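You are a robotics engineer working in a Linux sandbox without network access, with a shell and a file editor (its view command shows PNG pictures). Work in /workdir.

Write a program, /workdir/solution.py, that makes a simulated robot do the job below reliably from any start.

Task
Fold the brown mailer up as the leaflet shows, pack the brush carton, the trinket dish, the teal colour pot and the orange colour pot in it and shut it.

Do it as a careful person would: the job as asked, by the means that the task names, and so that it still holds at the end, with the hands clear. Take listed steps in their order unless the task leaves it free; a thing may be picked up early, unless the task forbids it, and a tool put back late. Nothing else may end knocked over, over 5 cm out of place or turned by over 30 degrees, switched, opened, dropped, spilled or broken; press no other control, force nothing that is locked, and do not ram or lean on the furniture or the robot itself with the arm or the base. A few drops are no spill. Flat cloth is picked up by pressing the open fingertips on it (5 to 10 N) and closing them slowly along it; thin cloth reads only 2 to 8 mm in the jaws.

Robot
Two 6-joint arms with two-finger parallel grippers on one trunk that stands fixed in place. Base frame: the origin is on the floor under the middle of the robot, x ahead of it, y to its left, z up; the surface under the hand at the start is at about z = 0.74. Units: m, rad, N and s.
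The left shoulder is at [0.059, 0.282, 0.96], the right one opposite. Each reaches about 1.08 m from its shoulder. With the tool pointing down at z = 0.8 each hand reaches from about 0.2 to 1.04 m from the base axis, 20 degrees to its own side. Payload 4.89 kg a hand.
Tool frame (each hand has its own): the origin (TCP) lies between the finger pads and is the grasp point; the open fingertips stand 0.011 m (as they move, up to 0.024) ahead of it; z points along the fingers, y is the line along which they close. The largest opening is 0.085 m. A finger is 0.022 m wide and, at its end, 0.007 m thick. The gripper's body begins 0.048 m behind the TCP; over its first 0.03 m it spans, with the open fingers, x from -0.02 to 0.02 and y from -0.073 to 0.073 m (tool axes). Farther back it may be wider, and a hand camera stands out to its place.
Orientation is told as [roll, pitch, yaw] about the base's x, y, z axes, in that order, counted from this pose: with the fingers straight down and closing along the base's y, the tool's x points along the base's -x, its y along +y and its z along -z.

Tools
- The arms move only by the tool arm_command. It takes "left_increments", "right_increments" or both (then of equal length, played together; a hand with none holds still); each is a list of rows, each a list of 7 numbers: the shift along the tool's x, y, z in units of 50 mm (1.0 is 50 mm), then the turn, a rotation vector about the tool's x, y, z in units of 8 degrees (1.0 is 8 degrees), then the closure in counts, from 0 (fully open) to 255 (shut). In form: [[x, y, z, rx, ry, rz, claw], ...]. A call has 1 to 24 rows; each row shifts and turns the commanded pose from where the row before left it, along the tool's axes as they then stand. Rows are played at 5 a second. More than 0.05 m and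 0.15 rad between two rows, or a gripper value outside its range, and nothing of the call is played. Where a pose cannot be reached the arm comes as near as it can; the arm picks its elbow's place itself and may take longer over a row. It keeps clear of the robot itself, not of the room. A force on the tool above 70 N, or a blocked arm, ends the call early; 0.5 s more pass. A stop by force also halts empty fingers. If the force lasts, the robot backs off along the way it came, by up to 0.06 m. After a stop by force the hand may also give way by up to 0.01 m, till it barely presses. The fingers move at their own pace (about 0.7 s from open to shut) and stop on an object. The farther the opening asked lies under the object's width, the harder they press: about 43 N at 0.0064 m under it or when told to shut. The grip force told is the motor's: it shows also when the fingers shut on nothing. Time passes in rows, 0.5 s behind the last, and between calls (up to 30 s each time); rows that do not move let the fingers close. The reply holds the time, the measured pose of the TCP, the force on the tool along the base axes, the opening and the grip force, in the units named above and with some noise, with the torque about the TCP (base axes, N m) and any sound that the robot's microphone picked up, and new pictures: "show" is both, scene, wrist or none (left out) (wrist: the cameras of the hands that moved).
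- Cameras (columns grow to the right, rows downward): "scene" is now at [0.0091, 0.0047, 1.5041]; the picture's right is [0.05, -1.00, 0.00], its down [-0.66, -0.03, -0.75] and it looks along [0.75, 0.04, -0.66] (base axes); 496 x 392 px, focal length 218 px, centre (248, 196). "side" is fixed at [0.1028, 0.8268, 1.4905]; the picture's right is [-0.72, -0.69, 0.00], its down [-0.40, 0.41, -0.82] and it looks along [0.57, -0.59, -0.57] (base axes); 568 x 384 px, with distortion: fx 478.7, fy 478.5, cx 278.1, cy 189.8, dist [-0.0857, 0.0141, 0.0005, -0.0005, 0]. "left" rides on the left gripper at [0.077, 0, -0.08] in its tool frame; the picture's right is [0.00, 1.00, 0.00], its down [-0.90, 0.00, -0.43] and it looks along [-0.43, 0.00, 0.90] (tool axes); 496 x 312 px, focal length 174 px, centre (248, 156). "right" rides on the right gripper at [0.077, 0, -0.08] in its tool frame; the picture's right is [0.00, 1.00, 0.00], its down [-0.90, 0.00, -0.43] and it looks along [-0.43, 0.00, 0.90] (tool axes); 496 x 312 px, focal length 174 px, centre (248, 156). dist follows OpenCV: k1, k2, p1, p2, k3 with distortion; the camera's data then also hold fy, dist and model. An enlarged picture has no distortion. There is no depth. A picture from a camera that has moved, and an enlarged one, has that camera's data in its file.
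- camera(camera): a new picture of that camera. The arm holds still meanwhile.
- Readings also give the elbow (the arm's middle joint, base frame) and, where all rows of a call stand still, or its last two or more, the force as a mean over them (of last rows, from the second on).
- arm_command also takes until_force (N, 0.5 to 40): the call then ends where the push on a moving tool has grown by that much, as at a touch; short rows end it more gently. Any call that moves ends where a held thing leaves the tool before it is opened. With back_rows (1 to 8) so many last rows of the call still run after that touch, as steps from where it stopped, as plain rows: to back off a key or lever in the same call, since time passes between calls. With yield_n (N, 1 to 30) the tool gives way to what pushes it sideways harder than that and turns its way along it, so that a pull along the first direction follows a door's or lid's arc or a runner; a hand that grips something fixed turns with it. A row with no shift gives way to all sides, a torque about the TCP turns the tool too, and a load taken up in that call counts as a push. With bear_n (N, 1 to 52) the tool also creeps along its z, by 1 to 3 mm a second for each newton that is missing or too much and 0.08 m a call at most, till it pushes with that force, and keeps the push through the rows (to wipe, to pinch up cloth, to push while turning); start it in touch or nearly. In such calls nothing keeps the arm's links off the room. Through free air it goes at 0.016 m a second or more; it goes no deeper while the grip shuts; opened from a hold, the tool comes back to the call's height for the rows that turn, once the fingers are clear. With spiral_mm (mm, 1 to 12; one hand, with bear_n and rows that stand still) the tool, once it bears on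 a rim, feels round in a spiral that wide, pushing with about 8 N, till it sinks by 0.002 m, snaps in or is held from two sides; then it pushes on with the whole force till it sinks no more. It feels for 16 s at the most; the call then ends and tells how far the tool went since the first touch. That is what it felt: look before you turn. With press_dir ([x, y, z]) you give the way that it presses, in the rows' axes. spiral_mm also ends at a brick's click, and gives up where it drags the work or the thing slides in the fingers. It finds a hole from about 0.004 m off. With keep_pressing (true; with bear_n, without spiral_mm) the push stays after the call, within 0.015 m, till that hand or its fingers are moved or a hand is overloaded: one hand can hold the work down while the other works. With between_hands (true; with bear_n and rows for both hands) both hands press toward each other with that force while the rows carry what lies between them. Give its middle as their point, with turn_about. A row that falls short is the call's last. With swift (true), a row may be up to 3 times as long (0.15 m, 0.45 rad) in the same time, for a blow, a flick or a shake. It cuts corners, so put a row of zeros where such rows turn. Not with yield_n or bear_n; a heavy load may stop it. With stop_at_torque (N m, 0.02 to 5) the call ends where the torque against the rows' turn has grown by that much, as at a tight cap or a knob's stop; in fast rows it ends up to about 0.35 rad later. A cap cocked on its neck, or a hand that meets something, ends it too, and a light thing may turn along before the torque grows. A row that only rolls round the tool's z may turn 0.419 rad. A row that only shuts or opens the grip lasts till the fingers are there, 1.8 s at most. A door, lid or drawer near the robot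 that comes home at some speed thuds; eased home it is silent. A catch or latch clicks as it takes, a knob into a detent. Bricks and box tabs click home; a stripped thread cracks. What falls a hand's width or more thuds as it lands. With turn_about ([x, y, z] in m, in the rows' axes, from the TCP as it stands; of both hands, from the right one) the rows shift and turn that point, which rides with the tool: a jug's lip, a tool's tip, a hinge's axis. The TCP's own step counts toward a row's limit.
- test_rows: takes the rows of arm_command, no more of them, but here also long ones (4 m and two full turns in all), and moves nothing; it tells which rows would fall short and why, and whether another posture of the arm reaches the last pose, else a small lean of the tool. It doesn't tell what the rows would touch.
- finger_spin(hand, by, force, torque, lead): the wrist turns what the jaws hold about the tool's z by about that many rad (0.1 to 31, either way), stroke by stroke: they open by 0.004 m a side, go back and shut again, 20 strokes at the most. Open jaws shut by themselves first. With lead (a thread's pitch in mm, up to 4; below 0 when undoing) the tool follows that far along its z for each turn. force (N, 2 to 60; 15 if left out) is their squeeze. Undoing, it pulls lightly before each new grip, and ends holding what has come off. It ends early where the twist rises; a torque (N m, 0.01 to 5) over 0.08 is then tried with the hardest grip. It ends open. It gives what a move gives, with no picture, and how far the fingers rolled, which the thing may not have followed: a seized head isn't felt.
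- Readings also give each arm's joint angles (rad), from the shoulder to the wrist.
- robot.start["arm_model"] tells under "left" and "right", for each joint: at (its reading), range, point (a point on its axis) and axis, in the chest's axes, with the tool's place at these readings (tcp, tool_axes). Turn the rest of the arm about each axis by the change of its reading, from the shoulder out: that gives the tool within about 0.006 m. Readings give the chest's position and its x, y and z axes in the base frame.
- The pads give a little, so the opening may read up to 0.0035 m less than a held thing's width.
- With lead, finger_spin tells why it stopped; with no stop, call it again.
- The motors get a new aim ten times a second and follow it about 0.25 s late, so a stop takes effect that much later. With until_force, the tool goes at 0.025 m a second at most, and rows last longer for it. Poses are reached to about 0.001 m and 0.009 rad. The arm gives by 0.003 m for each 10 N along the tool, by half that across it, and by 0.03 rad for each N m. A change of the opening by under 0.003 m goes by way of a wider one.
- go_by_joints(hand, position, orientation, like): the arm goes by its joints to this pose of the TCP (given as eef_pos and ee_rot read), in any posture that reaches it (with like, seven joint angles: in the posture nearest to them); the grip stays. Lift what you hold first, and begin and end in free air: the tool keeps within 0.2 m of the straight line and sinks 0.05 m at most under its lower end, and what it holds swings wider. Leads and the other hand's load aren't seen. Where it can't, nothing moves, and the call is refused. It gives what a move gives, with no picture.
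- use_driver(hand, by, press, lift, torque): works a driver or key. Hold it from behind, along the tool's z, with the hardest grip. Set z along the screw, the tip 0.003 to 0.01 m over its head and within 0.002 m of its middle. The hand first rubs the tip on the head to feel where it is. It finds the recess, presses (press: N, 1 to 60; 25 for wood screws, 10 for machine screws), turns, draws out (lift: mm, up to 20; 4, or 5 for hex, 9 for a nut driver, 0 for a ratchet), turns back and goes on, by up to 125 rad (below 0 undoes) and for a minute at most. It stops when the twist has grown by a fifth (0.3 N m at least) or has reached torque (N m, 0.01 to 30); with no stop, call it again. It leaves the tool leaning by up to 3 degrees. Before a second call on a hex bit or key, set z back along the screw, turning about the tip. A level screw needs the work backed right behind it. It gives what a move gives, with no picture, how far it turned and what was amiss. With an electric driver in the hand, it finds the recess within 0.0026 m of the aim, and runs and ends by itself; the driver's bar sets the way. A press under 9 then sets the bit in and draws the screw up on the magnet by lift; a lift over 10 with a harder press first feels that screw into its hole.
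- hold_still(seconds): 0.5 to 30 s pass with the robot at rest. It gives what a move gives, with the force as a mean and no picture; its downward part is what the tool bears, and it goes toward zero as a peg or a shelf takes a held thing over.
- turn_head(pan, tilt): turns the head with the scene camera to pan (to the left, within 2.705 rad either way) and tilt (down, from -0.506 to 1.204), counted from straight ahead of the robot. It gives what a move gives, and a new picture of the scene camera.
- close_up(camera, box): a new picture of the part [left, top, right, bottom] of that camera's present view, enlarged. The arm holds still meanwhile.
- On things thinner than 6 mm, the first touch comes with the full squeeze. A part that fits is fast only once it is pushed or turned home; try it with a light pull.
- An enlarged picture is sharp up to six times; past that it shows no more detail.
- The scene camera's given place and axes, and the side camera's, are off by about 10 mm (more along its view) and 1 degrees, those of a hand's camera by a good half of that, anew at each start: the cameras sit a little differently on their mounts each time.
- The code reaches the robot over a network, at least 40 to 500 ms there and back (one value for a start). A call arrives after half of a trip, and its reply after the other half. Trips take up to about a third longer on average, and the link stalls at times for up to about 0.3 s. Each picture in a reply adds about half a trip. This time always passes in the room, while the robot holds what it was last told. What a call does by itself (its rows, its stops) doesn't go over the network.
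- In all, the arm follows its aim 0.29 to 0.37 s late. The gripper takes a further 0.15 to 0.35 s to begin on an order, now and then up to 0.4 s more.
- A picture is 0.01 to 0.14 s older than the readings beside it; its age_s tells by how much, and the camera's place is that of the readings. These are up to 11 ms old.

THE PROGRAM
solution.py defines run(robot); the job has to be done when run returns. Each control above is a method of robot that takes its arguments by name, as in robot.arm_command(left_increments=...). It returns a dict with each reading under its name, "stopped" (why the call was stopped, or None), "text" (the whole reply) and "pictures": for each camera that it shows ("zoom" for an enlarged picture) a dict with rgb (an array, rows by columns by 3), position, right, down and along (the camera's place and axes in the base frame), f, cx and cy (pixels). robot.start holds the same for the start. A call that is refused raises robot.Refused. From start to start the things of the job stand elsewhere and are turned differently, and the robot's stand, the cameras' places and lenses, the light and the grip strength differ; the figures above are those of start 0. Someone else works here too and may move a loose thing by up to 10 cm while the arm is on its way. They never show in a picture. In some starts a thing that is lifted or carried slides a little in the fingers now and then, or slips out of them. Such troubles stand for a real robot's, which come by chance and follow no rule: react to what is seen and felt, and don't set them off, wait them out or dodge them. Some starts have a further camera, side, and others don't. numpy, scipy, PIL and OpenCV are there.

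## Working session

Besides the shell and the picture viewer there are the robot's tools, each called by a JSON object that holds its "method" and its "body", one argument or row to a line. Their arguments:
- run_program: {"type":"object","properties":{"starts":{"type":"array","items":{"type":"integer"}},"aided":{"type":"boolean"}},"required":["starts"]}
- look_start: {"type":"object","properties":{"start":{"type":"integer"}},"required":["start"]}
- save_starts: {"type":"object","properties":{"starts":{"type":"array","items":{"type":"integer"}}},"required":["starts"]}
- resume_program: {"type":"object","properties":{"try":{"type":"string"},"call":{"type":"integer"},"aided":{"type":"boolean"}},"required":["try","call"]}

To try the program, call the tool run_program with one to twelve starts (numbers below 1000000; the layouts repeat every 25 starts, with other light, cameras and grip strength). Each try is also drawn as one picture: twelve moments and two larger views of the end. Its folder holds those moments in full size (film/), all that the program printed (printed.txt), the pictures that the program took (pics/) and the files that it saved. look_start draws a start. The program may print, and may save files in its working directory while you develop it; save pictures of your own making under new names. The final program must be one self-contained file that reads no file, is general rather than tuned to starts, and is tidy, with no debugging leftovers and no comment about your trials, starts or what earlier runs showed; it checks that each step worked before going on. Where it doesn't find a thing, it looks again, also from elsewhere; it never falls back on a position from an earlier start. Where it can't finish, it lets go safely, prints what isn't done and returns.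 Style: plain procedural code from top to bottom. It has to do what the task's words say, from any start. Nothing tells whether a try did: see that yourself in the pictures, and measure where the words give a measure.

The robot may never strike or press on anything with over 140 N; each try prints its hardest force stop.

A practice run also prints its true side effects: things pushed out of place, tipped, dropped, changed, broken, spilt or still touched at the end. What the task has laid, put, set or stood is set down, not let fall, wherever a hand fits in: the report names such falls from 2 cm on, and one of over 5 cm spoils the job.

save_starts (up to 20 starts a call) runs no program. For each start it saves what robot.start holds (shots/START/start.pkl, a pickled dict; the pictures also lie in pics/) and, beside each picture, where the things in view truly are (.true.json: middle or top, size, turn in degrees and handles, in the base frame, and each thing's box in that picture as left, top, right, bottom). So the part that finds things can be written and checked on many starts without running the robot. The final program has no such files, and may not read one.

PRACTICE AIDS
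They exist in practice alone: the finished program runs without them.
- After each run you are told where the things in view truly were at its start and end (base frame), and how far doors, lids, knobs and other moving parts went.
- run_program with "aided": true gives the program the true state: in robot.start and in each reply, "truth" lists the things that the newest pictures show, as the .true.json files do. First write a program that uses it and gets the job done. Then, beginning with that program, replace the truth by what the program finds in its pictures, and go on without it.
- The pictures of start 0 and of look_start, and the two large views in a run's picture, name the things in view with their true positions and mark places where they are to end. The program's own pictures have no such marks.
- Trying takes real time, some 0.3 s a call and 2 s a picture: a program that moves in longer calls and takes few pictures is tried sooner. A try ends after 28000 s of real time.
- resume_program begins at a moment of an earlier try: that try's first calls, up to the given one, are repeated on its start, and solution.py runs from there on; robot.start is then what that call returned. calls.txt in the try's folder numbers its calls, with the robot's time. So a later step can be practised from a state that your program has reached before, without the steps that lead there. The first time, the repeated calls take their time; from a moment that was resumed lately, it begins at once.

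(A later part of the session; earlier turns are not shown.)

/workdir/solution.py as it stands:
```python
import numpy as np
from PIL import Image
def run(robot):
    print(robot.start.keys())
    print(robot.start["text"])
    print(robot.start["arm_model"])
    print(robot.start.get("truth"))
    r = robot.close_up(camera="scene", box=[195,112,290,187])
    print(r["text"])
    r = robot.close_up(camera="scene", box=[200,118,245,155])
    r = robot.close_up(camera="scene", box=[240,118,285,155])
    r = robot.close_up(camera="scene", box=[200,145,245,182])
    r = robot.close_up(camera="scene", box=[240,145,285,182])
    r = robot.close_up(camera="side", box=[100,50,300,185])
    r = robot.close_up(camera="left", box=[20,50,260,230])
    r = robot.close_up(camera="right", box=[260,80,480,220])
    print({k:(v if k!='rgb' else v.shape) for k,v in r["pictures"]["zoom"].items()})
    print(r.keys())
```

View /workdir/view/ortho0.png

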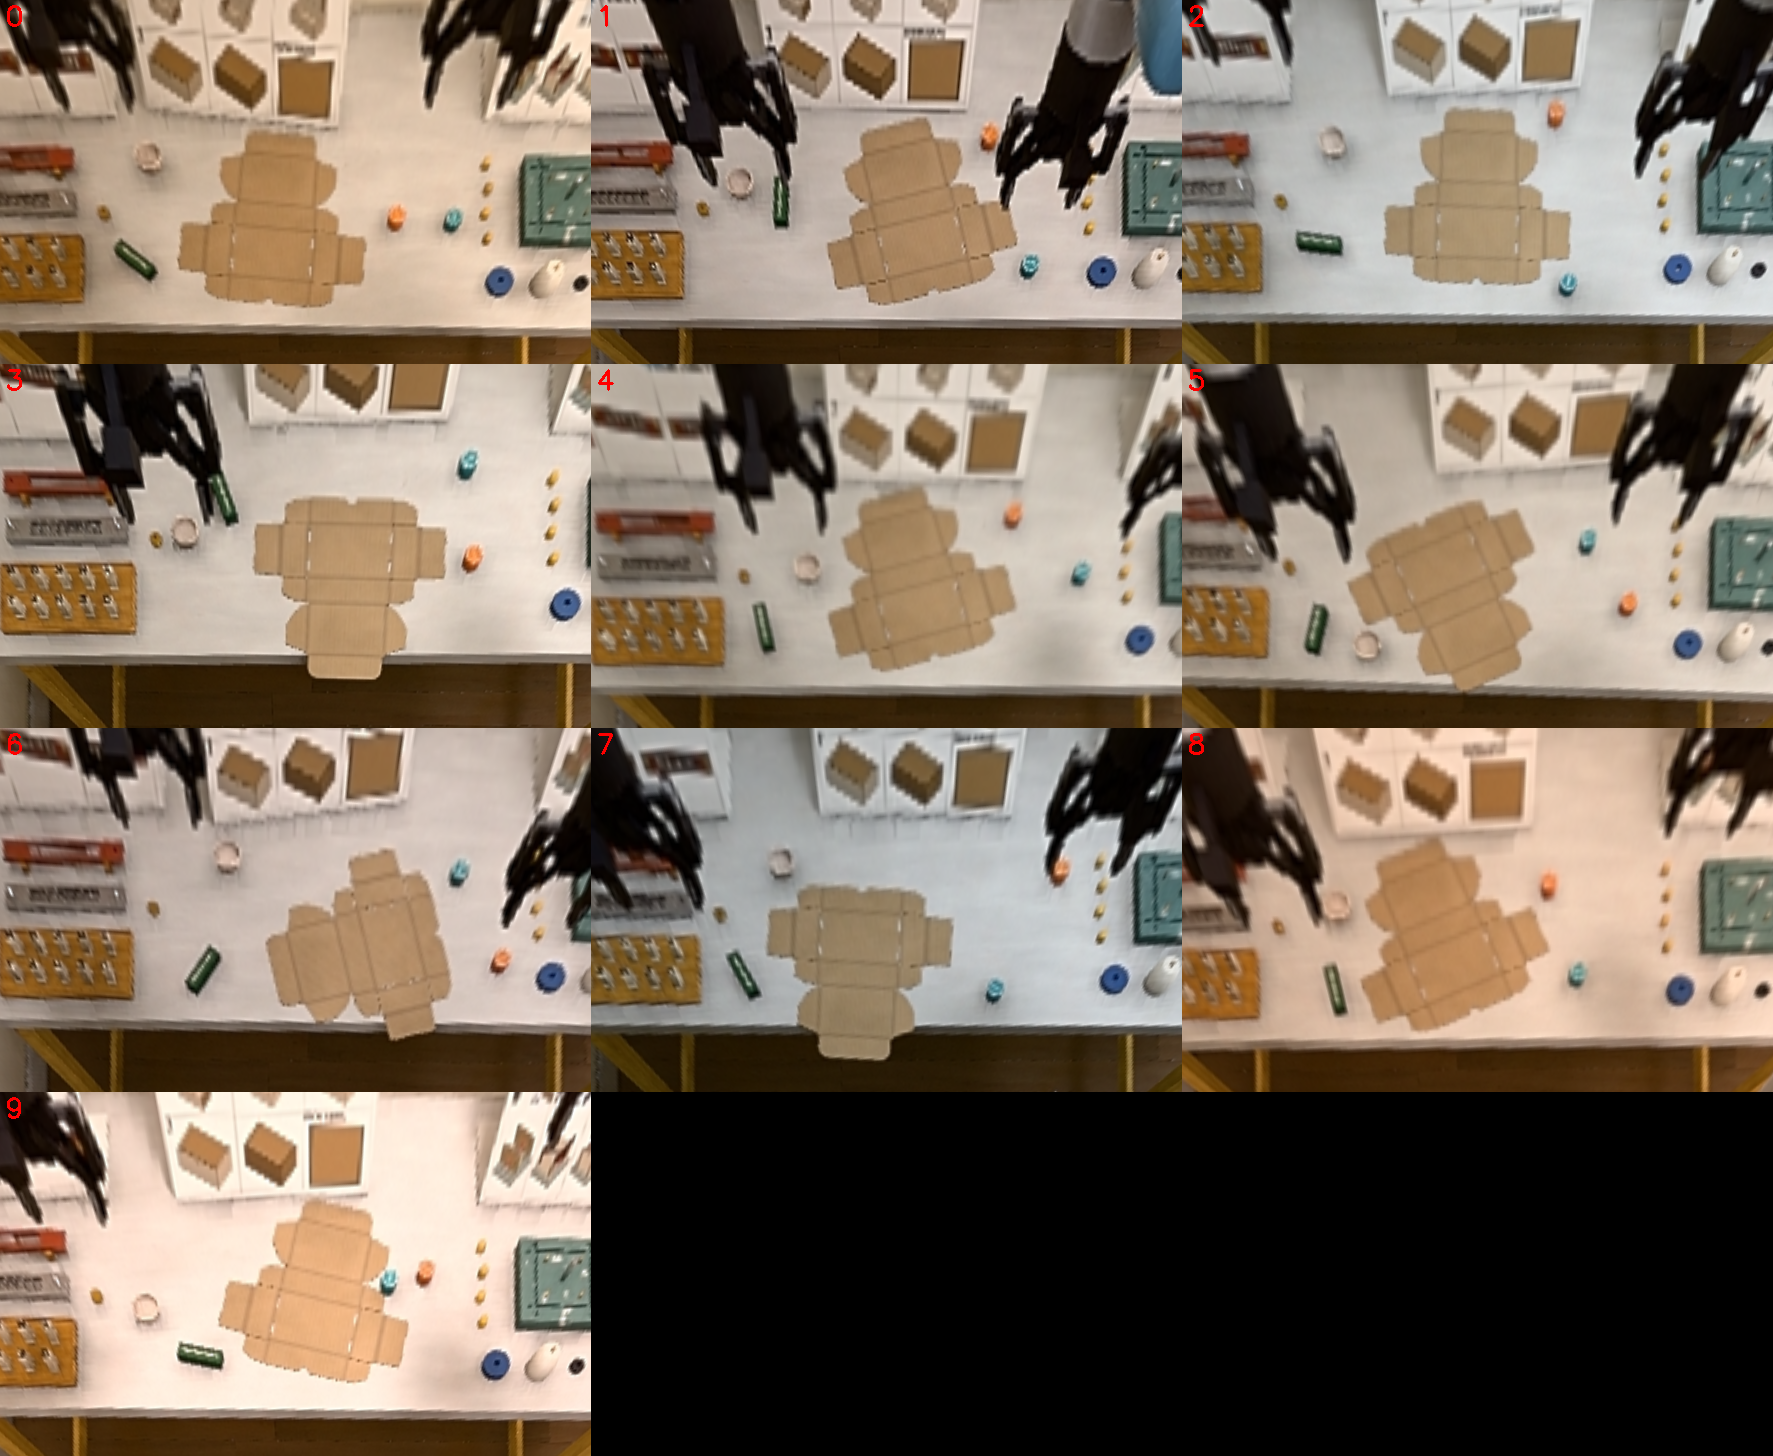

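View /workdir/view/ortho1.png

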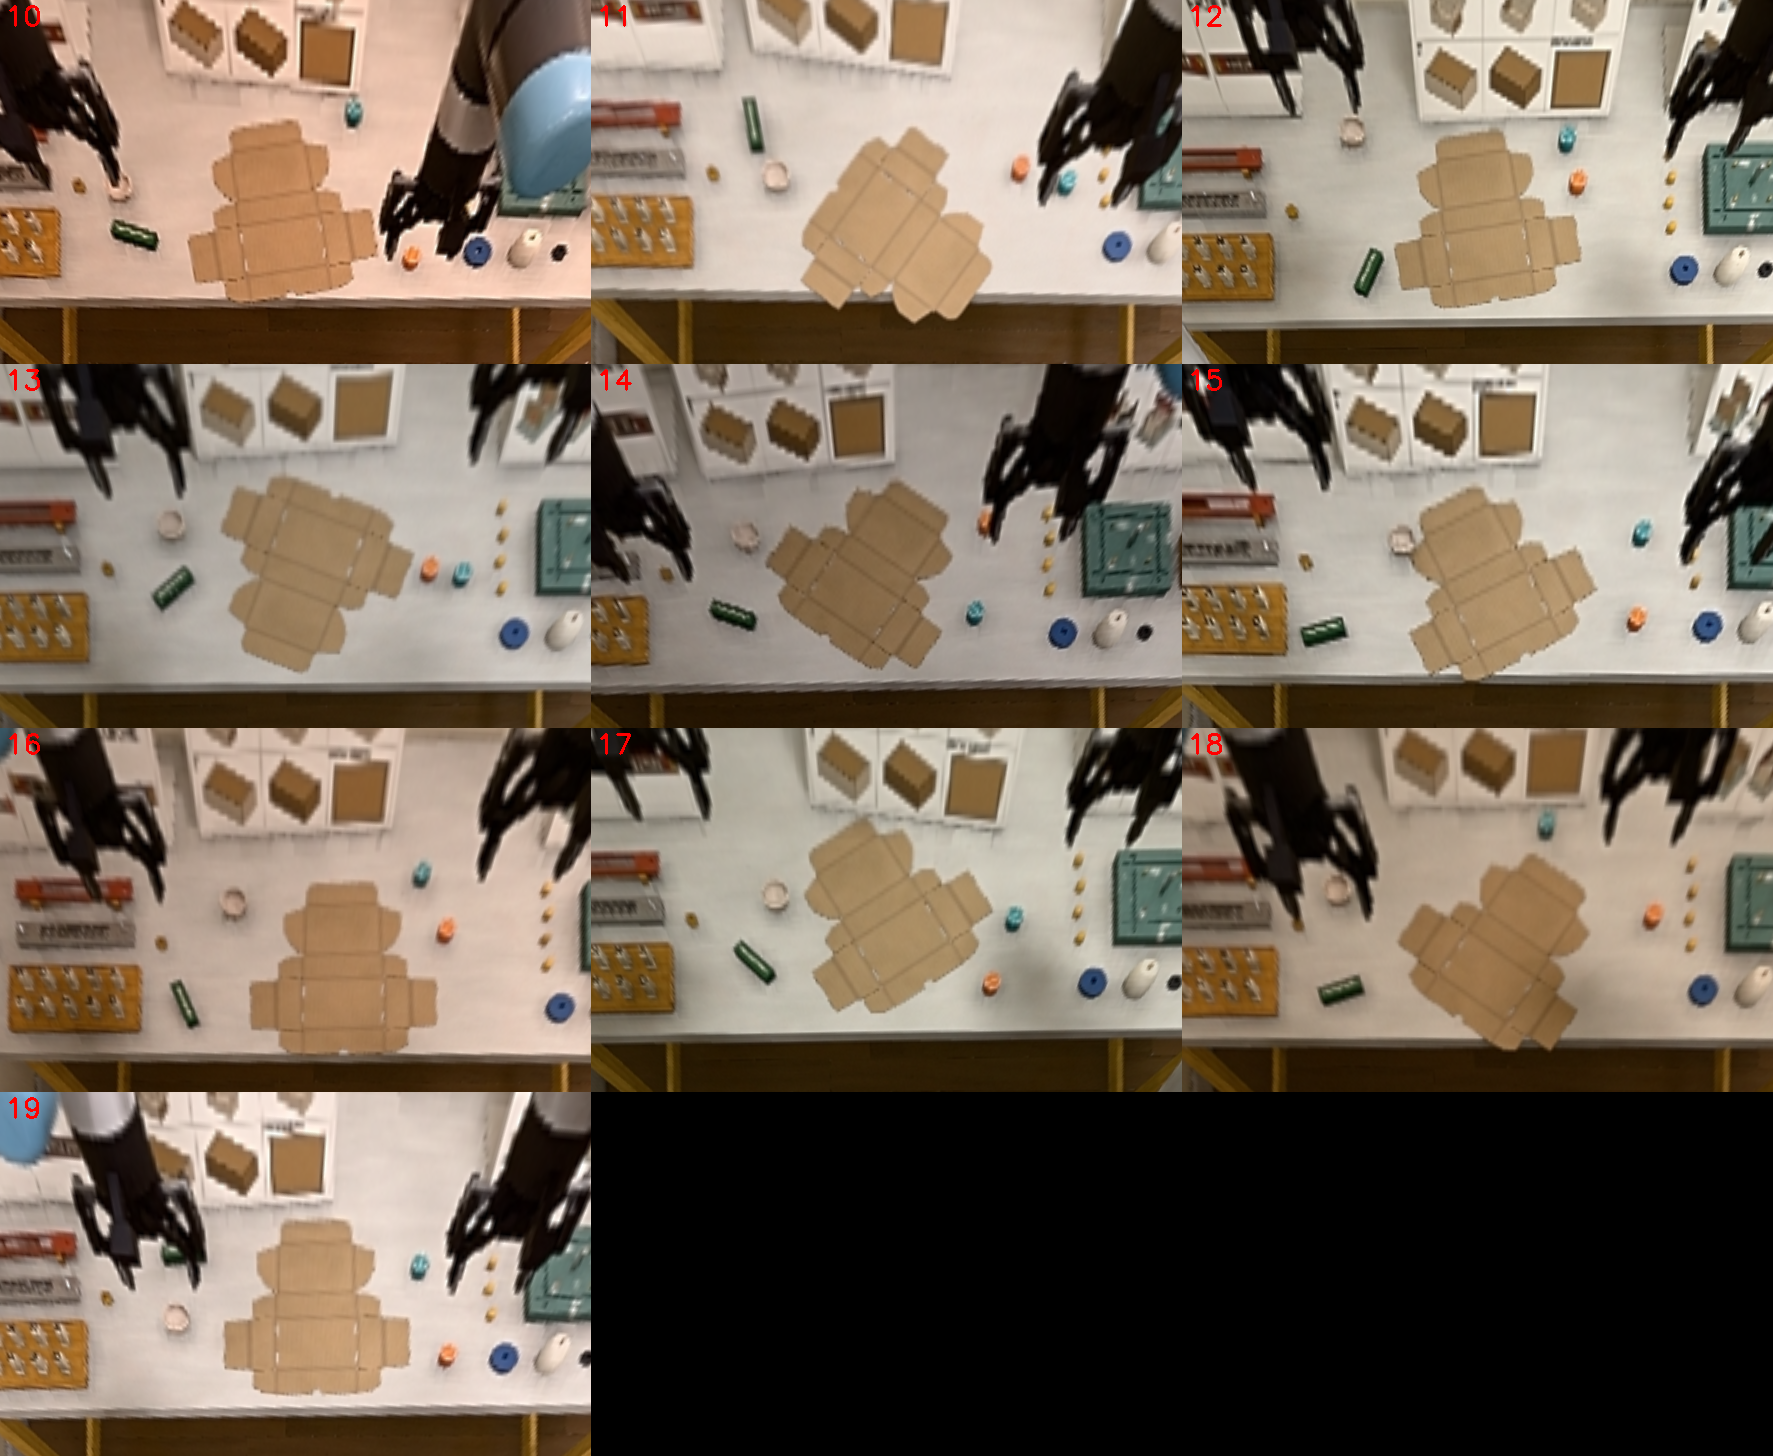

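```bash
cd /workdir; cat > /tmp/g.py <<'EOF'
import json,glob,pickle,numpy as np,collections
A=collections.defaultdict(list)
for s in range(20):
    T={}
    for f in glob.glob(f'shots/{s}/pics/*.true.json'):
        for t in json.load(open(f))['things']: T[t['name']]=t
    m=T['brown mailer']; a=np.radians(m['yaw']); c=np.array(m['centre'])
    R=np.array([[np.cos(a),-np.sin(a),0],[np.sin(a),np.cos(a),0],[0,0,1]])
    for n,t in T.items():
        if 'moves' in t:
            h=(np.array(t['handles'][0])-c)@R if 'handles' in t else np.zeros(3)
            A[n].append(np.r_[(np.array(t['centre'])-c)@R,(np.array(t['pivot'])-c)@R,h,np.array(t['axis'])@R/1000,np.array(t['shut_open'])/1000,t['now']/1000]*1000)
np.set_printoptions(precision=1,suppress=True,linewidth=200)
for n,v in sorted(A.items()):
    print(n,len(v),np.mean(v,0))
EOF
python3 /tmp/g.py
```

```text
brown mailer back wall 1 [-0.5 82.7  0.  -0.2 56.   0.   0.   0.   0.   1.   0.   0.  90.   0.   0. ]
brown mailer front wall 6 [ -0.  -83.    0.   -0.2 -56.    0.    0.    0.    0.   -1.    0.    0.   90.    0.    0. ]
brown mailer left back ear 7 [-112.9   81.3    0.   -88.4   83.5    0.  -132.5   77.6    0.    -0.     1.     0.    90.     0.     0. ]
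brown mailer left front ear 11 [-113.   -81.3    0.   -88.3  -83.4    0.  -132.5  -77.4    0.     0.     1.     0.    90.     0.     0. ]
brown mailer left inner wall 14 [-176.2   -0.1    0.  -149.4   -0.2    0.  -195.2   -0.1    0.    -0.     1.     0.    90.     0.     0. ]
brown mailer left lid wing 5 [-102.6  167.     0.   -82.3  164.3    0.  -120.5  178.9    0.    -0.     1.     0.    90.     0.     0. ]
brown mailer left outer wall 9 [-118.     0.3    0.   -90.8    0.     0.     0.     0.     0.     0.     1.     0.    90.     0.     0. ]
brown mailer left wall top 12 [-147.1   -0.1    0.  -144.9   -0.     0.     0.     0.     0.    -0.     1.     0.    90.     0.     0. ]
brown mailer lid 4 [ -0.4 165.    0.   -0.3 110.4   0.    0.    0.    0.    1.    0.    0.   90.    0.    0. ]
brown mailer right back ear 5 [112.7  81.5   0.   88.2  83.9   0.  132.3  77.7   0.    0.   -1.    0.   90.    0.    0. ]
brown mailer right front ear 11 [112.9 -81.3   0.   88.4 -83.6   0.  132.5 -77.6   0.   -0.   -1.    0.   90.    0.    0. ]
brown mailer right inner wall 12 [176.2  -0.2   0.  149.5  -0.1   0.  195.   -0.3   0.    0.   -1.    0.   90.    0.    0. ]
brown mailer right lid wing 6 [102.5 167.    0.   82.1 164.3   0.  120.3 179.    0.    0.   -1.    0.   90.    0.    0. ]
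brown mailer right outer wall 7 [118.1  -0.4   0.   90.9  -0.1   0.    0.    0.    0.   -0.   -1.    0.   90.    0.    0. ]
brown mailer right wall top 11 [147.4  -0.1   0.  144.8  -0.    0.    0.    0.    0.   -0.   -1.    0.   90.    0.    0. ]
brown mailer tuck flap 5 [ -0.1 244.1   0.   -0.1 219.8   0.   -0.2 259.9   0.    1.    0.    0.   90.    0.    0. ]
```

```bash
cd /workdir; mkdir -p dev; cat > dev/lib0.py <<'EOF'
import numpy as np, cv2, pickle
from scipy.spatial.transform import Rotation as Rot
np.set_printoptions(precision=4, suppress=True, linewidth=200)
R0 = np.diag([-1.0, 1.0, -1.0])
S = {}
def rpy(r=0,p=0,y=0):
    return Rot.from_euler("xyz",[r,p,y],degrees=True).as_matrix()@R0
def note(r):
    S["last"]=r
    for h in ("left","right"):
        if h+"_eef_pos" in r:
            S[h]=(np.array(r[h+"_eef_pos"]),Rot.from_euler("xyz",r[h+"_ee_rot"]).as_matrix()@R0)
    return r
def init(robot):
    S["robot"]=robot; note(robot.start)
    S["grip"]={h:int(round(np.clip((0.085-robot.start[h+"_width"])/0.085*255,0,255))) for h in ("left","right")}
def rows_for(start,poses):
    p,R=start; rows=[]
    for q,Q,g in poses:
        rows.append([*(R.T@(q-p)/0.05),*(Rot.from_matrix(R.T@Q).as_rotvec()/np.radians(8)),float(g)])
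        p,R=q,Q
    return [[float(x) for x in r] for r in rows]
def interp(a,b,n,g):
    rv=Rot.from_matrix(a[1].T@b[1]).as_rotvec()
    return [(a[0]+(b[0]-a[0])*k/n,a[1]@Rot.from_rotvec(rv*k/n).as_matrix(),g) for k in range(1,n+1)]
def move(step=0.04,show=None,grip=None,**kw):
    goals={h:kw.pop(h) for h in ("left","right") if h in kw}
    if grip: S["grip"].update(grip)
    n=1
    for h,g in goals.items():
        g=goals[h]=(np.array(g[0],float),g[1])
        n=max(n,np.linalg.norm(g[0]-S[h][0])/step,Rot.from_matrix(S[h][1].T@g[1]).magnitude()/0.13)
    n=int(np.ceil(n))
    P={h:interp(S[h],g,n,S["grip"][h]) for h,g in goals.items()}
    for i in range(0,n,24):
        a={h+"_increments":rows_for(S[h],P[h][i:i+24]) for h in P}
        if show and i+24>=n: a["show"]=show
        r=note(S["robot"].arm_command(**a,**kw))
        if r["stopped"]:
            print("stopped",r["stopped"]); break
    return r
def zoom_at(cam,P,half):
    r=S["robot"].camera(camera=cam); c=r["pictures"][cam]
    d=np.array(P)-c["position"]; z=d@c["along"]
    u=c["cx"]+c["f"]*(d@c["right"])/z; v=c["cy"]+c["f"]*(d@c["down"])/z
    H,W=c["rgb"].shape[:2]; w=half*c["f"]/z; h=w*H/W
    return S["robot"].close_up(camera=cam,box=[int(max(0,u-w)),int(max(0,v-h)),int(min(W,u+w)),int(min(H,v+h))])
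EOF
cat dev/lib0.py - > solution.py <<'EOF'
def run(robot):
    init(robot)
    r=move(left=([0.6,0.4,1.0],rpy()),right=([0.85,0.03,0.98],rpy(0,-45,0)),show="wrist")
    print(r["text"])
    for box in ([124,20,248,98],[248,20,372,98],[124,98,248,176],[248,98,372,176],[124,176,248,254],[248,176,372,254],[124,60,372,216]):
        robot.close_up(camera="right",box=box)
    r=move(right=([0.95,0.04,0.95],rpy(0,25.5,0)),show="wrist")
    print(r["text"])
    for box in ([124,0,248,78],[248,0,372,78],[124,78,248,156],[248,78,372,156],[124,156,248,234],[248,156,372,234]):
        robot.close_up(camera="right",box=box)
EOF
```

```text
(no output)
```

{"method": "run_program", "body": {
  "starts": [0]
}}

```text
start 0: the program ran to its end; ended at 8 s after 15 calls; force stops 0; side effects: none; picture: runs/003_start0/film.png
truly, at the start (base frame, m): brown mailer middle [0.752, 0.048, 0.741], turned -94.0 degrees; brush carton middle [0.725, 0.344, 0.749], turned -128.0 degrees; brown mailer inside top [0.756, 0.048, 0.742], turned -94.0 degrees; trinket dish middle [0.946, 0.316, 0.75], turned -110.0 degrees; colour pot middle [0.817, -0.344, 0.75], turned -179.0 degrees; colour pot middle [0.821, -0.221, 0.75], turned -159.0 degrees; brown mailer left inner wall middle [0.764, 0.224, 0.741], turned to 0.0 degrees (shut 90.0, open 0.0); brown mailer left wall top middle [0.762, 0.195, 0.741], turned to 0.0 degrees (shut 90.0, open 0.0); brown mailer left front ear middle [0.679, 0.167, 0.741], turned to -0.0 degrees (shut 90.0, open 0.0); brown mailer left outer wall middle [0.76, 0.166, 0.741], turned to -0.0 degrees (shut 90.0, open 0.0); brass thumb nut middle [0.83, 0.415, 0.746], turned -90.0 degrees; brown mailer left back ear middle [0.841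, 0.155, 0.741], turned to 0.0 degrees (shut 90.0, open 0.0); letter d block middle [0.68, 0.505, 0.76], turned 94.0 degrees; letter a block middle [0.74, 0.505, 0.76], turned -85.0 degrees; brown mailer right inner wall middle [0.739, -0.128, 0.741], turned to 0.0 degrees (shut 90.0, open 0.0); brown mailer right wall top middle [0.741, -0.099, 0.741], turned to 0.0 degrees (shut 90.0, open 0.0)
truly, at the end (base frame, m): brown mailer middle [0.752, 0.048, 0.741], turned -94.0 degrees; brush carton middle [0.725, 0.344, 0.749], turned -128.0 degrees; brown mailer inside top [0.756, 0.048, 0.742], turned -94.0 degrees; trinket dish middle [0.946, 0.316, 0.75], turned -110.0 degrees; colour pot middle [0.817, -0.344, 0.75], turned -179.0 degrees; colour pot middle [0.821, -0.221, 0.75], turned -159.0 degrees; brown mailer lid middle [0.916, 0.036, 0.741], turned to -0.0 degrees (shut 90.0, open 0.0); brown mailer back wall middle [0.834, 0.042, 0.741], turned to -0.0 degrees (shut 90.0, open 0.0); brown mailer right lid wing middle [0.911, -0.066, 0.741], turned to 0.0 degrees (shut 90.0, open 0.0); brown mailer tuck flap middle [0.995, 0.03, 0.741], turned to -0.0 degrees (shut 90.0, open 0.0); brown mailer left lid wing middle [0.926, 0.138, 0.741], turned to 0.0 degrees (shut 90.0, open 0.0); brown mailer right back ear middle [0.825, -0.07, 0.741], turned to 0.0 degrees (shut 90.0, open 0.0); brown mailer left back ear middle [0.841, 0.155, 0.741], turned to 0.0 degrees (shut 90.0, open 0.0); letter d block middle [0.68, 0.505, 0.76], turned 94.0 degrees; mailer leaflet middle [1.142, 0.106, 0.873], turned -96.0 degrees; brown mailer right outer wall middle [0.743, -0.07, 0.741], turned to 0.0 degrees (shut 90.0, open 0.0)
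truly, parts that move: brown mailer left inner wall turns from 90 (shut) to 0 (open) degrees: 0 at the start, 0 to 0 on the way, 0 at the end; brown mailer left wall top turns from 90 (shut) to 0 (open) degrees: 0 at the start, 0 to 0 on the way, 0 at the end; brown mailer left front ear turns from 90 (shut) to 0 (open) degrees: -0 at the start, -0 to -0 on the way, -0 at the end; brown mailer left outer wall turns from 90 (shut) to 0 (open) degrees: -0 at the start, -0 to -0 on the way, -0 at the end; brown mailer left back ear turns from 90 (shut) to 0 (open) degrees: 0 at the start, 0 to 0 on the way, 0 at the end; brown mailer right inner wall turns from 90 (shut) to 0 (open) degrees: 0 at the start, 0 to 0 on the way, 0 at the end; brown mailer right wall top turns from 90 (shut) to 0 (open) degrees: 0 at the start, 0 to 0 on the way, 0 at the end; brown mailer back wall turns from 90 (shut) to 0 (open) degrees: -0 at the start, -0 to -0 on the way, -0 at the end
time_s: 2.5
left_eef_pos: [0.6003, 0.4005, 0.9997]
left_ee_rot: [-0.002, -0.002, 0.0]
left_wrist_force: [0.0, 0.3, 0.7]
left_moment: [0.0, -0.03, 0.0]
left_width: 0.0853
left_gripper_force: 0.0
left_joint angles: [-0.215, 0.134, 0.0, 1.799, 1.936, 1.569, -0.215]
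left_elbow: [0.118, 0.4271, 1.3804]
right_eef_pos: [0.8492, 0.0305, 0.9801]
right_ee_rot: [0.0, -0.782, 0.0]
right_wrist_force: [-0.4, 0.0, -0.7]
right_moment: [-0.06, 0.0, 0.0]
right_width: 0.0852
right_gripper_force: 0.1
right_joint angles: [0.454, 0.848, 0.0, 1.131, 2.707, 1.885, 0.333]
right_elbow: [0.343, -0.2758, 1.2401]
left joints allow a turn about the tool's z of: [2.793, -3.142]
right joints allow a turn about the tool's z of: [2.618, -3.316]
chest position: [-0.0001, 0.0001, 0.96]
chest axes: [[1.0, 0.0002, 0.0], [-0.0002, 1.0, -0.0001], [0.0, 0.0001, 1.0]]
head pan, tilt: [0.049, 0.724]
time_s: 6.7
left_eef_pos: [0.6005, 0.4002, 0.9997]
left_ee_rot: [0.0, 0.0, 0.0]
left_wrist_force: [0.1, 0.4, 0.7]
left_moment: [0.0, 0.0, -0.03]
left_width: 0.0853
left_gripper_force: 0.0
left_joint angles: [-0.215, 0.134, 0.0, 1.799, 1.934, 1.571, -0.215]
left_elbow: [0.118, 0.4271, 1.3804]
right_eef_pos: [0.8931, 0.0337, 0.9674]
right_ee_rot: [0.002, -0.258, -0.003]
right_wrist_force: [-0.2, 0.1, 1.2]
right_moment: [0.01, 0.03, -0.02]
right_width: 0.0852
right_gripper_force: 0.0
right_joint angles: [0.38, 1.281, 0.0, 0.044, 1.566, 1.665, 0.374]
right_elbow: [0.4322, -0.2632, 1.0814]
right hand out of reach, approached as far as the arm can: row 5 (row 5: joint 3 at its end (1 is at the shoulder); short by 0.008 m and 0.087 rad)
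right joints allow a turn about the tool's z of: [2.618, -3.316]
chest position: [-0.0, -0.0, 0.96]
chest axes: [[1.0, 0.0, -0.0001], [0.0, 1.0, 0.0], [0.0001, 0.0, 1.0]]
head pan, tilt: [0.049, 0.724]
```

```bash
cd /workdir; cat > dev/mont.py <<'EOF'
import sys,glob,cv2,numpy as np,os
# usage: mont.py run cols scale pattern...
run=sorted(glob.glob(f'/workdir/runs/{sys.argv[1]}*'))[-1] if sys.argv[1]!='last' else sorted(glob.glob('/workdir/runs/*'))[-1]
cols=int(sys.argv[2]); sc=float(sys.argv[3]); fs=[]
for p in sys.argv[4:]: fs+=sorted(glob.glob(f'{run}/pics/{p}*.png') or glob.glob(f'{run}/{p}*.png'))
ims=[]
for f in fs:
    im=cv2.imread(f); im=cv2.resize(im,None,fx=sc,fy=sc,interpolation=cv2.INTER_AREA if sc<1 else cv2.INTER_CUBIC)
    cv2.putText(im,os.path.basename(f)[:-4],(3,14),0,0.5,(0,0,255),1); ims.append(im)
H=max(i.shape[0] for i in ims); W=max(i.shape[1] for i in ims)
ims=[cv2.copyMakeBorder(i,0,H-i.shape[0],0,W-i.shape[1],0) for i in ims]
while len(ims)%cols: ims.append(ims[0]*0)
cv2.imwrite('/workdir/view/m.png',np.vstack([np.hstack(ims[i:i+cols]) for i in range(0,len(ims),cols)]))
print(run,len(fs))
EOF
ls runs/003*/pics | grep png | tr '\n' ' '; python3 dev/mont.py 003 2 1.3 00[1-7]_zoom
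```

```text
000_left.png 000_right.png 000_scene.png 000_side.png 001_left.png 001_right.png 002_zoom.png 003_zoom.png 004_zoom.png 005_zoom.png 006_zoom.png 007_zoom.png 008_zoom.png 009_right.png 011_zoom.png 012_zoom.png 013_zoom.png 014_zoom.png 015_zoom.png 016_zoom.png /workdir/runs/003_start0 6
```

View /workdir/view/m.png

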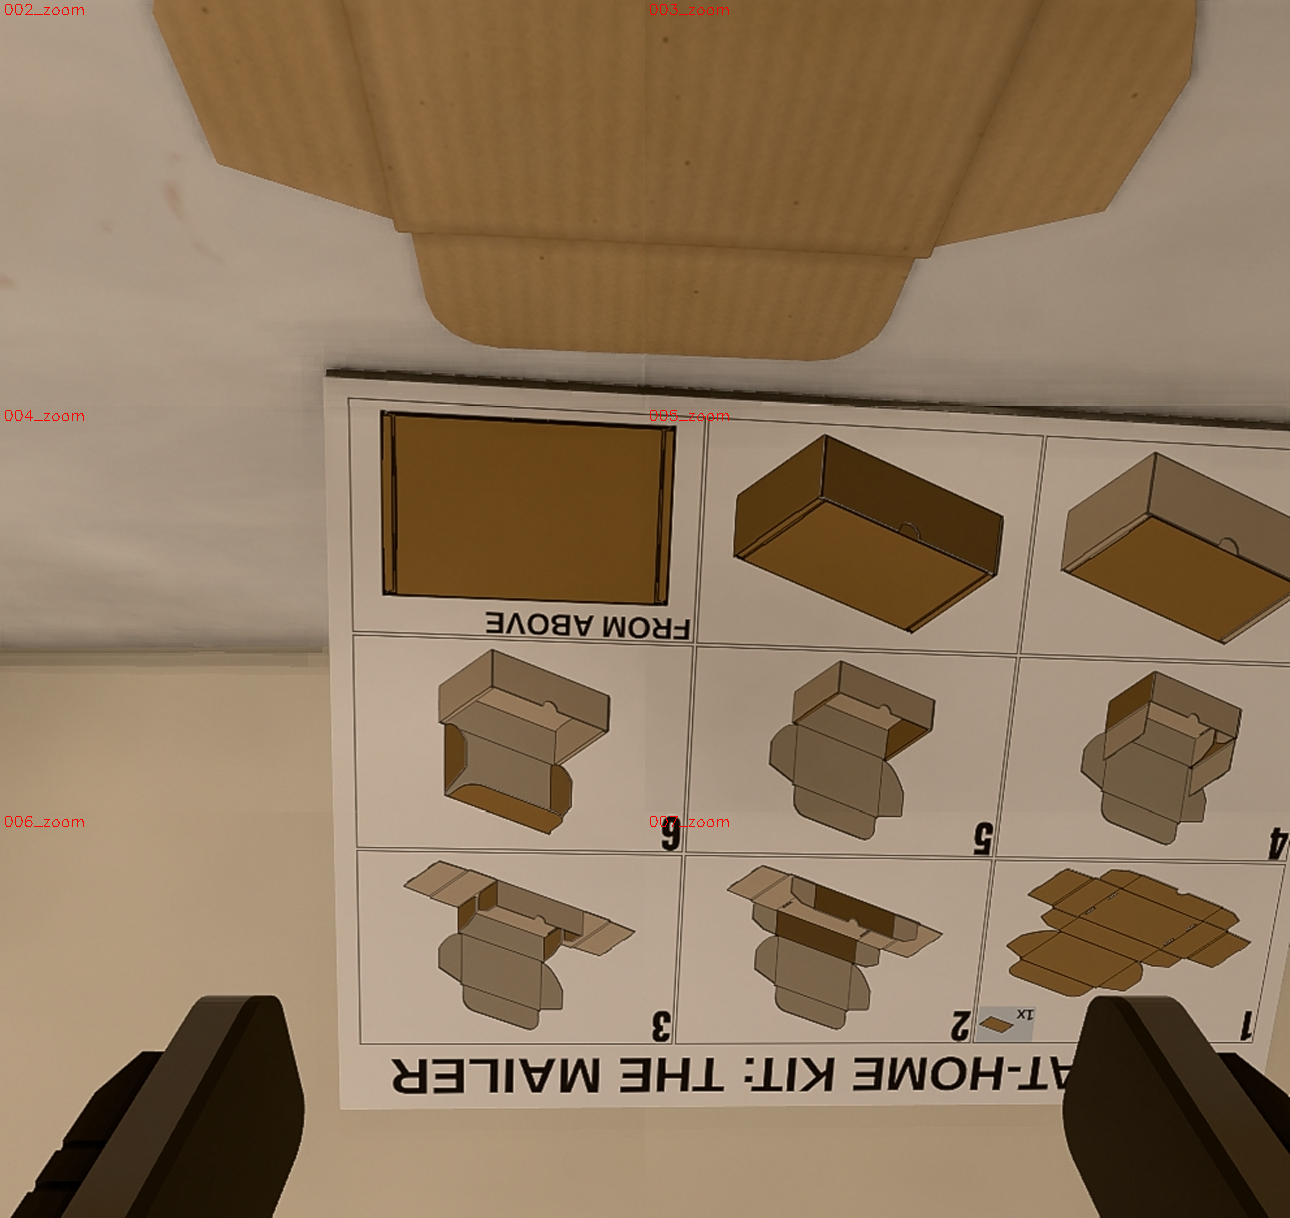

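```bash
cd /workdir; python3 -c "import mujoco" ; cat >> dev/lib0.py <<'EOF'
def ang(r):
    return {t["name"].replace("brown mailer ",""):t["now"] for t in r.get("truth",[]) if "moves" in t}
def tm(r):
    return [(t["centre"],t["yaw"],t["tilt"]) for t in r.get("truth",[]) if t["name"]=="brown mailer"]
def brief(r,tag=""):
    print(tag,"t",r.get("time_s"),"L",r.get("left_eef_pos"),r.get("left_wrist_force"),"R",r.get("right_eef_pos"),r.get("right_wrist_force"),r["stopped"],{k:v for k,v in ang(r).items() if abs(v)>0.5},tm(r))
EOF
cat dev/lib0.py - > solution.py <<'EOF'
def run(robot):
    init(robot)
    c=np.array([0.752,0.048,0.74]); a=np.radians(-94)
    B=Rot.from_euler("z",a).as_matrix()
    W=lambda u,v,z: c+B@np.array([u,v,z])
    r=move(left=([0.6,0.4,1.0],rpy()),right=([0.80,0.04,0.98],rpy(0,15,0)),show="wrist")
    r=robot.hold_still(seconds=0.5)
    pics=[]
    for box in ([124,20,248,98],[248,20,372,98],[124,98,248,176],[248,98,372,176],[124,176,248,254],[248,176,372,254],[124,60,372,216]):
        pics.append(robot.close_up(camera="right",box=box)["pictures"]["zoom"])
    # touch table with open and closed fingers
    for g in (0,255):
        r=move(right=([0.66,-0.25,0.78],rpy()),grip={"right":g})
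        r=move(right=([0.66,-0.25,0.74],rpy()),until_force=3,step=0.002); brief(r,"touch%d"%g)
        r=note(robot.hold_still(seconds=1)); brief(r)
        print(r["right_width"])
        r=note(robot.arm_command(right_increments=[[0,0,0,0,0,0,g]]*3)); brief(r)
        zoom_at("scene",[0.66,-0.25,0.8],0.12)
        r=move(right=([0.66,-0.25,0.78],rpy()))
    r=move(left=(W(-0.03,0.02,0.1),rpy(-25,0,-4)),grip={"left":255})
    r=move(left=(W(-0.03,0.02,0.03),rpy(-25,0,-4)))
    r=note(robot.arm_command(left_increments=[[0,0,0,0,0,0,255]]*5,bear_n=15,keep_pressing=True,press_dir=list(map(float,S["left"][1].T@[0,0,-1])))); brief(r,"hold"); print(r["text"][-600:])
    zoom_at("side",W(0,0,0.03),0.15)
    r=move(right=(W(0.03,-0.125,0.05),rpy(0,0,-4))); brief(r)
    zoom_at("side",W(0,-0.05,0.03),0.15)
EOF
```

```text
(no output)
```

{"method": "run_program", "body": {
  "starts": [0],
  "aided": true
}}

```text
start 0: the program ran to its end; ended at 36 s after 31 calls; force stops 0; side effects: kit box is still touched; picture: runs/004_start0/film.png
truly, at the start (base frame, m): brown mailer middle [0.752, 0.048, 0.741], turned -94.0 degrees; brush carton middle [0.725, 0.344, 0.749], turned -128.0 degrees; brown mailer inside top [0.756, 0.048, 0.742], turned -94.0 degrees; trinket dish middle [0.946, 0.316, 0.75], turned -110.0 degrees; colour pot middle [0.817, -0.344, 0.75], turned -179.0 degrees; colour pot middle [0.821, -0.221, 0.75], turned -159.0 degrees; brown mailer left inner wall middle [0.764, 0.224, 0.741], turned to 0.0 degrees (shut 90.0, open 0.0); brown mailer left wall top middle [0.762, 0.195, 0.741], turned to 0.0 degrees (shut 90.0, open 0.0); brown mailer left front ear middle [0.679, 0.167, 0.741], turned to -0.0 degrees (shut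 90.0, open 0.0); brown mailer left outer wall middle [0.76, 0.166, 0.741], turned to -0.0 degrees (shut 90.0, open 0.0); brass thumb nut middle [0.83, 0.415, 0.746], turned -90.0 degrees; brown mailer left back ear middle [0.841, 0.155, 0.741], turned to 0.0 degrees (shut 90.0, open 0.0); letter d block middle [0.68, 0.505, 0.76], turned 94.0 degrees; letter a block middle [0.74, 0.505, 0.76], turned -85.0 degrees; brown mailer right inner wall middle [0.739, -0.128, 0.741], turned to 0.0 degrees (shut 90.0, open 0.0); brown mailer right wall top middle [0.741, -0.099, 0.741], turned to 0.0 degrees (shut 90.0, open 0.0)
truly, at the end (base frame, m): brown mailer middle [0.752, 0.048, 0.741], turned -94.0 degrees; brush carton middle [0.725, 0.344, 0.749], turned -128.0 degrees; brown mailer inside top [0.756, 0.048, 0.742], turned -94.0 degrees; trinket dish middle [0.946, 0.316, 0.75], turned -110.0 degrees; colour pot middle [0.821, -0.221, 0.75], turned -159.0 degrees; brown mailer front wall middle [0.669, 0.054, 0.741], turned to 0.0 degrees (shut 90.0, open 0.0); brown mailer back wall middle [0.835, 0.042, 0.741], turned to 0.0 degrees (shut 90.0, open 0.0); brown mailer left outer wall middle [0.76, 0.166, 0.741], turned to 0.0 degrees (shut 90.0, open 0.0); brown mailer left back ear middle [0.841, 0.155, 0.741], turned to 0.0 degrees (shut 90.0, open 0.0); brown mailer right front ear middle [0.662, -0.059, 0.741], turned to 0.0 degrees (shut 90.0, open 0.0); brown mailer left wall top middle [0.762, 0.195, 0.741], turned to -0.0 degrees (shut 90.0, open 0.0); brown mailer left front ear middle [0.679, 0.167, 0.741], turned to 0.0 degrees (shut 90.0, open 0.0); brown mailer lid middle [0.916, 0.036, 0.741], turned to -0.0 degrees (shut 90.0, open 0.0); brown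 mailer left inner wall middle [0.765, 0.224, 0.741], turned to -0.0 degrees (shut 90.0, open 0.0); brown mailer right outer wall middle [0.743, -0.07, 0.741], turned to 0.0 degrees (shut 90.0, open 0.0); brown mailer right back ear middle [0.825, -0.071, 0.741], turned to 0.0 degrees (shut 90.0, open 0.0)
truly, parts that move: brown mailer left inner wall turns from 90 (shut) to 0 (open) degrees: 0 at the start, 0 to 0 on the way, -0 at the end; brown mailer left wall top turns from 90 (shut) to 0 (open) degrees: 0 at the start, 0 to 0 on the way, -0 at the end; brown mailer left front ear turns from 90 (shut) to 0 (open) degrees: -0 at the start, -0 to -0 on the way, 0 at the end; brown mailer left outer wall turns from 90 (shut) to 0 (open) degrees: -0 at the start, -0 to -0 on the way, 0 at the end; brown mailer left back ear turns from 90 (shut) to 0 (open) degrees: 0 at the start, 0 to 0 on the way, 0 at the end; brown mailer right inner wall turns from 90 (shut) to 0 (open) degrees: 0 at the start, 0 to 0 on the way, -0 at the end; brown mailer right wall top turns from 90 (shut) to 0 (open) degrees: 0 at the start, 0 to 0 on the way, 0 at the end; brown mailer back wall turns from 90 (shut) to 0 (open) degrees: -0 at the start, -0 to -0 on the way, 0 at the end
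stopped stopped in row 17 (right hand): the force on the tool changed by as much as was asked; the commanded pose now lies on the row's line, as far along as the tool got
touch0 t 12.6 L [0.614, 0.3852, 1.0006] [-0.2, 0.1, 0.4] R [0.6603, -0.2509, 0.7508] [0.5, 0.5, 1.2] stopped in row 17 (right hand): the force on the tool changed by as much as was asked; the commanded pose now lies on the row's line, as far along as the tool got {} [([0.752, 0.048, 0.741], -94.0, 0)]
 t 14.2 L [0.614, 0.3852, 1.0006] [0.0, -0.7, -0.1] R [0.6603, -0.2509, 0.7508] [-0.3, -0.7, -0.9] None {} [([0.752, 0.048, 0.741], -94.0, 0)]
0.0852
 t 15.6 L [0.614, 0.3852, 1.0006] [0.8, -0.1, 0.2] R [0.6603, -0.2509, 0.7508] [-0.4, 0.6, 0.4] None {} [([0.752, 0.048, 0.741], -94.0, 0)]
stopped stopped in row 11 (right hand): the force on the tool changed by as much as was asked; the commanded pose now lies on the row's line, as far along as the tool got
touch255 t 21.8 L [0.6141, 0.3852, 1.0006] [-0.7, 0.3, 0.3] R [0.6602, -0.2509, 0.7639] [0.3, 0.3, 0.6] stopped in row 11 (right hand): the force on the tool changed by as much as was asked; the commanded pose now lies on the row's line, as far along as the tool got {} [([0.752, 0.048, 0.741], -94.0, 0)]
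 t 23.4 L [0.614, 0.3852, 1.0006] [-0.2, 0.0, -0.2] R [0.6602, -0.2509, 0.7639] [0.1, -0.2, 0.0] None {} [([0.752, 0.048, 0.741], -94.0, 0)]
0.0
 t 24.8 L [0.614, 0.3852, 1.0006] [-0.8, 1.0, -0.7] R [0.6602, -0.2509, 0.7639] [1.3, 0.9, 0.3] None {} [([0.752, 0.048, 0.741], -94.0, 0)]
hold t 32.5 L [0.7746, 0.0763, 0.764] [-4.0, 0.8, 14.5] R [0.6597, -0.2497, 0.7798] [-0.5, 0.3, -0.1] None {} [([0.752, 0.048, 0.741], -94.0, 0)]
2.262, 1.131, 0.084]
left_elbow: [0.3928, 0.3646, 1.2158]
right_eef_pos: [0.6597, -0.2497, 0.7798]
right_ee_rot: [-0.003, -0.002, 0.002]
right_wrist_force: [-0.5, 0.3, -0.1]
right_mean force: [0.04, -0.09, -0.13]
right_moment: [-0.02, -0.01, 0.01]
right_width: 0.0
right_gripper_force: 32.0
right_joint angles: [0.061, 0.607, 0.0, 1.787, 2.395, 1.574, 0.061]
right_elbow: [0.3016, -0.3982, 1.309]
left joints allow a turn about the tool's z of: [3.142, -2.967]
chest position: [-0.0005, -0.0, 0.96]
chest axes: [[1.0, 0.0, 0.0005], [0.0, 1.0, 0.0], [-0.0005, 0.0, 1.0]]
head pan, tilt: [0.049, 0.724]
 t 35.3 L [0.7747, 0.0763, 0.764] [-3.9, 0.8, 15.3] R [0.6248, 0.027, 0.7901] [-0.2, -0.3, 1.0] None {} [([0.752, 0.048, 0.741], -94.0, 0)]
```

```bash
cd /workdir; ls runs/004*/pics | grep png | tr '\n' ' '; cat runs/004*/calls.txt | tr '\n' ';'
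```

```text
000_left.png 000_right.png 000_scene.png 000_side.png 001_left.png 001_right.png 003_zoom.png 004_zoom.png 005_zoom.png 006_zoom.png 007_zoom.png 009_zoom.png 010_zoom.png 016_scene.png 017_zoom.png 024_scene.png 025_zoom.png 031_side.png 032_zoom.png 034_side.png 035_zoom.png 1 2.5 s arm_command;2 3.9 s hold_still;3 4.1 s close_up;4 4.4 s close_up;5 4.7 s close_up;6 4.9 s close_up;7 5.2 s close_up;8 5.4 s close_up;9 5.7 s close_up;10 8.6 s arm_command;11 12.6 s arm_command;12 14.2 s hold_still;13 15.6 s arm_command;14 15.8 s camera;15 16.1 s close_up;16 17.1 s arm_command;17 18.9 s arm_command;18 21.8 s arm_command;19 23.4 s hold_still;20 24.8 s arm_command;21 25.0 s camera;22 25.4 s close_up;23 26.5 s arm_command;24 29.5 s arm_command;25 30.7 s arm_command;26 32.5 s arm_command;27 32.7 s camera;28 32.9 s close_up;29 35.3 s arm_command;30 35.5 s camera;31 35.7 s close_up;
```

View /workdir/view/m.png

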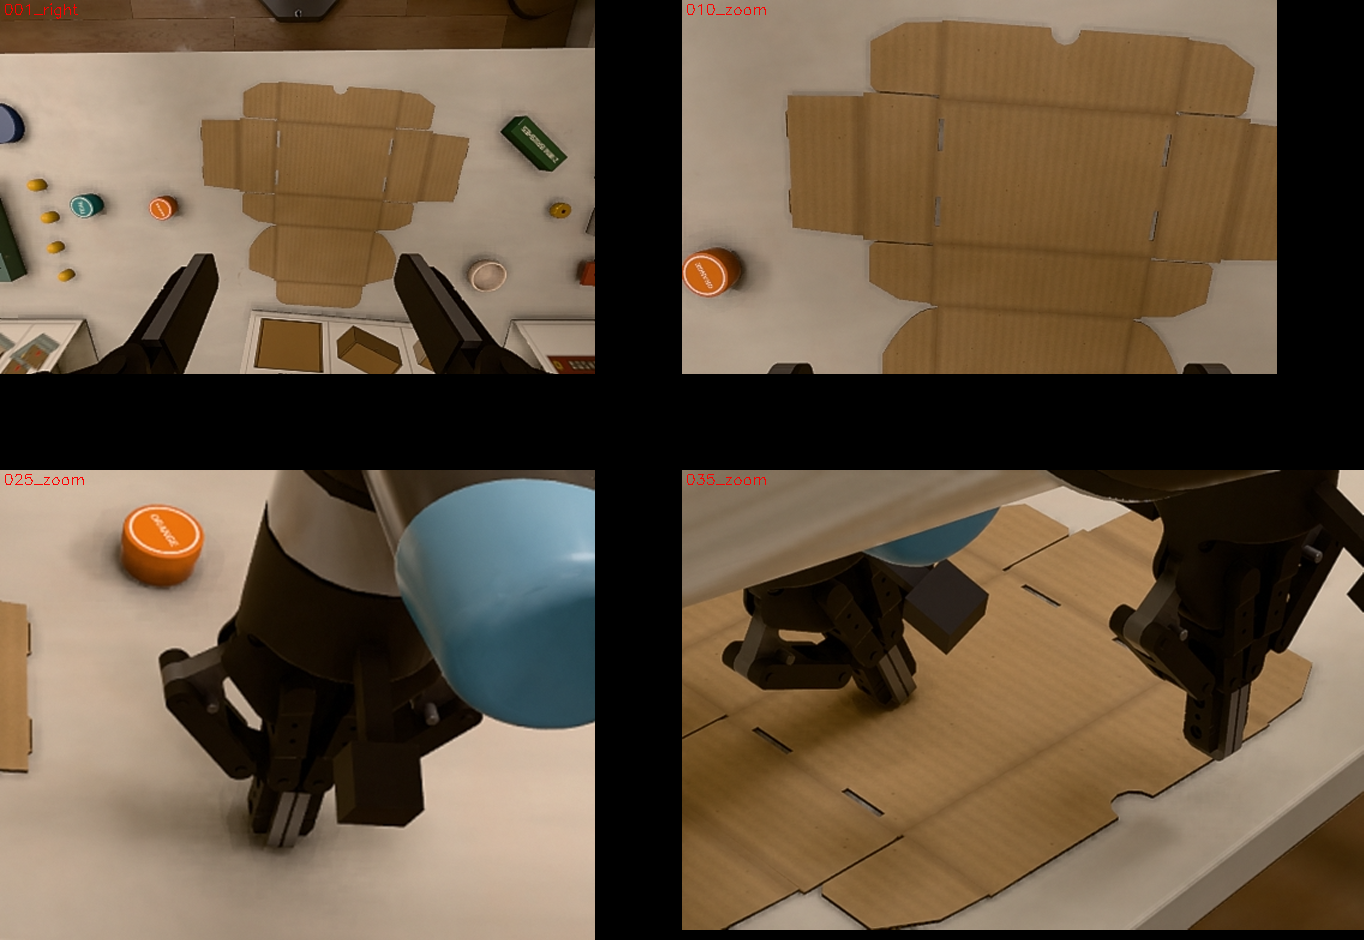

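```bash
cd /workdir; cat > dev/util.py <<'EOF'
import json,cv2,numpy as np
def load(f):
    j=json.load(open(f+'.json')); p={k:(np.array(v) if isinstance(v,list) else v) for k,v in j.items()}
    p['rgb']=cv2.imread(f+'.png')[:,:,::-1].copy(); return p
def proj(p,P):
    P=P-p['position']; d=P@p['along']
    return np.stack([p['cx']+p['f']*(P@p['right'])/d,p['cy']+p['f']*(P@p['down'])/d],-1)
EOF
cat > /tmp/o.py <<'EOF'
import sys; sys.path.insert(0,'dev')
from util import *
import glob
c=np.array([0.752,0.048,0.742]); a=np.radians(-94)
res=0.00035
us=np.arange(-0.22,0.22,res); vs=np.arange(0.29,-0.13,-res)
U,V=np.meshgrid(us,vs)
P=c+np.stack([U*np.cos(a)-V*np.sin(a),U*np.sin(a)+V*np.cos(a),0*U],-1)
out=None
for f in ['001_right','010_zoom','003_zoom','004_zoom','005_zoom','006_zoom','007_zoom','009_zoom']:
    p=load('runs/004_start0/pics/'+f); q=proj(p,P).astype('f4')
    im=cv2.remap(p['rgb'],q[...,0]-.5,q[...,1]-.5,cv2.INTER_CUBIC)
    m=(q[...,0]>2)&(q[...,0]<494)&(q[...,1]>2)&(q[...,1]<310)
    if out is None: out=im
    out[m]=im[m]
for u in np.arange(-0.2,0.21,0.02):
    for v in np.arange(-0.12,0.29,0.02):
        x,y=int((u+0.22)/res),int((0.29-v)/res); cv2.drawMarker(out,(x,y),(0,0,255),0,5)
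        if abs(v+0.12)<1e-6: cv2.putText(out,str(round(u*1000)),(x-12,y+18),0,0.4,(0,0,255))
        if abs(u+0.2)<1e-6: cv2.putText(out,str(round(v*1000)),(x-40,y+4),0,0.4,(0,0,255))
cv2.imwrite('view/m.png',out[:,:,::-1])
EOF
python3 /tmp/o.py
```

```text
(no output)
```

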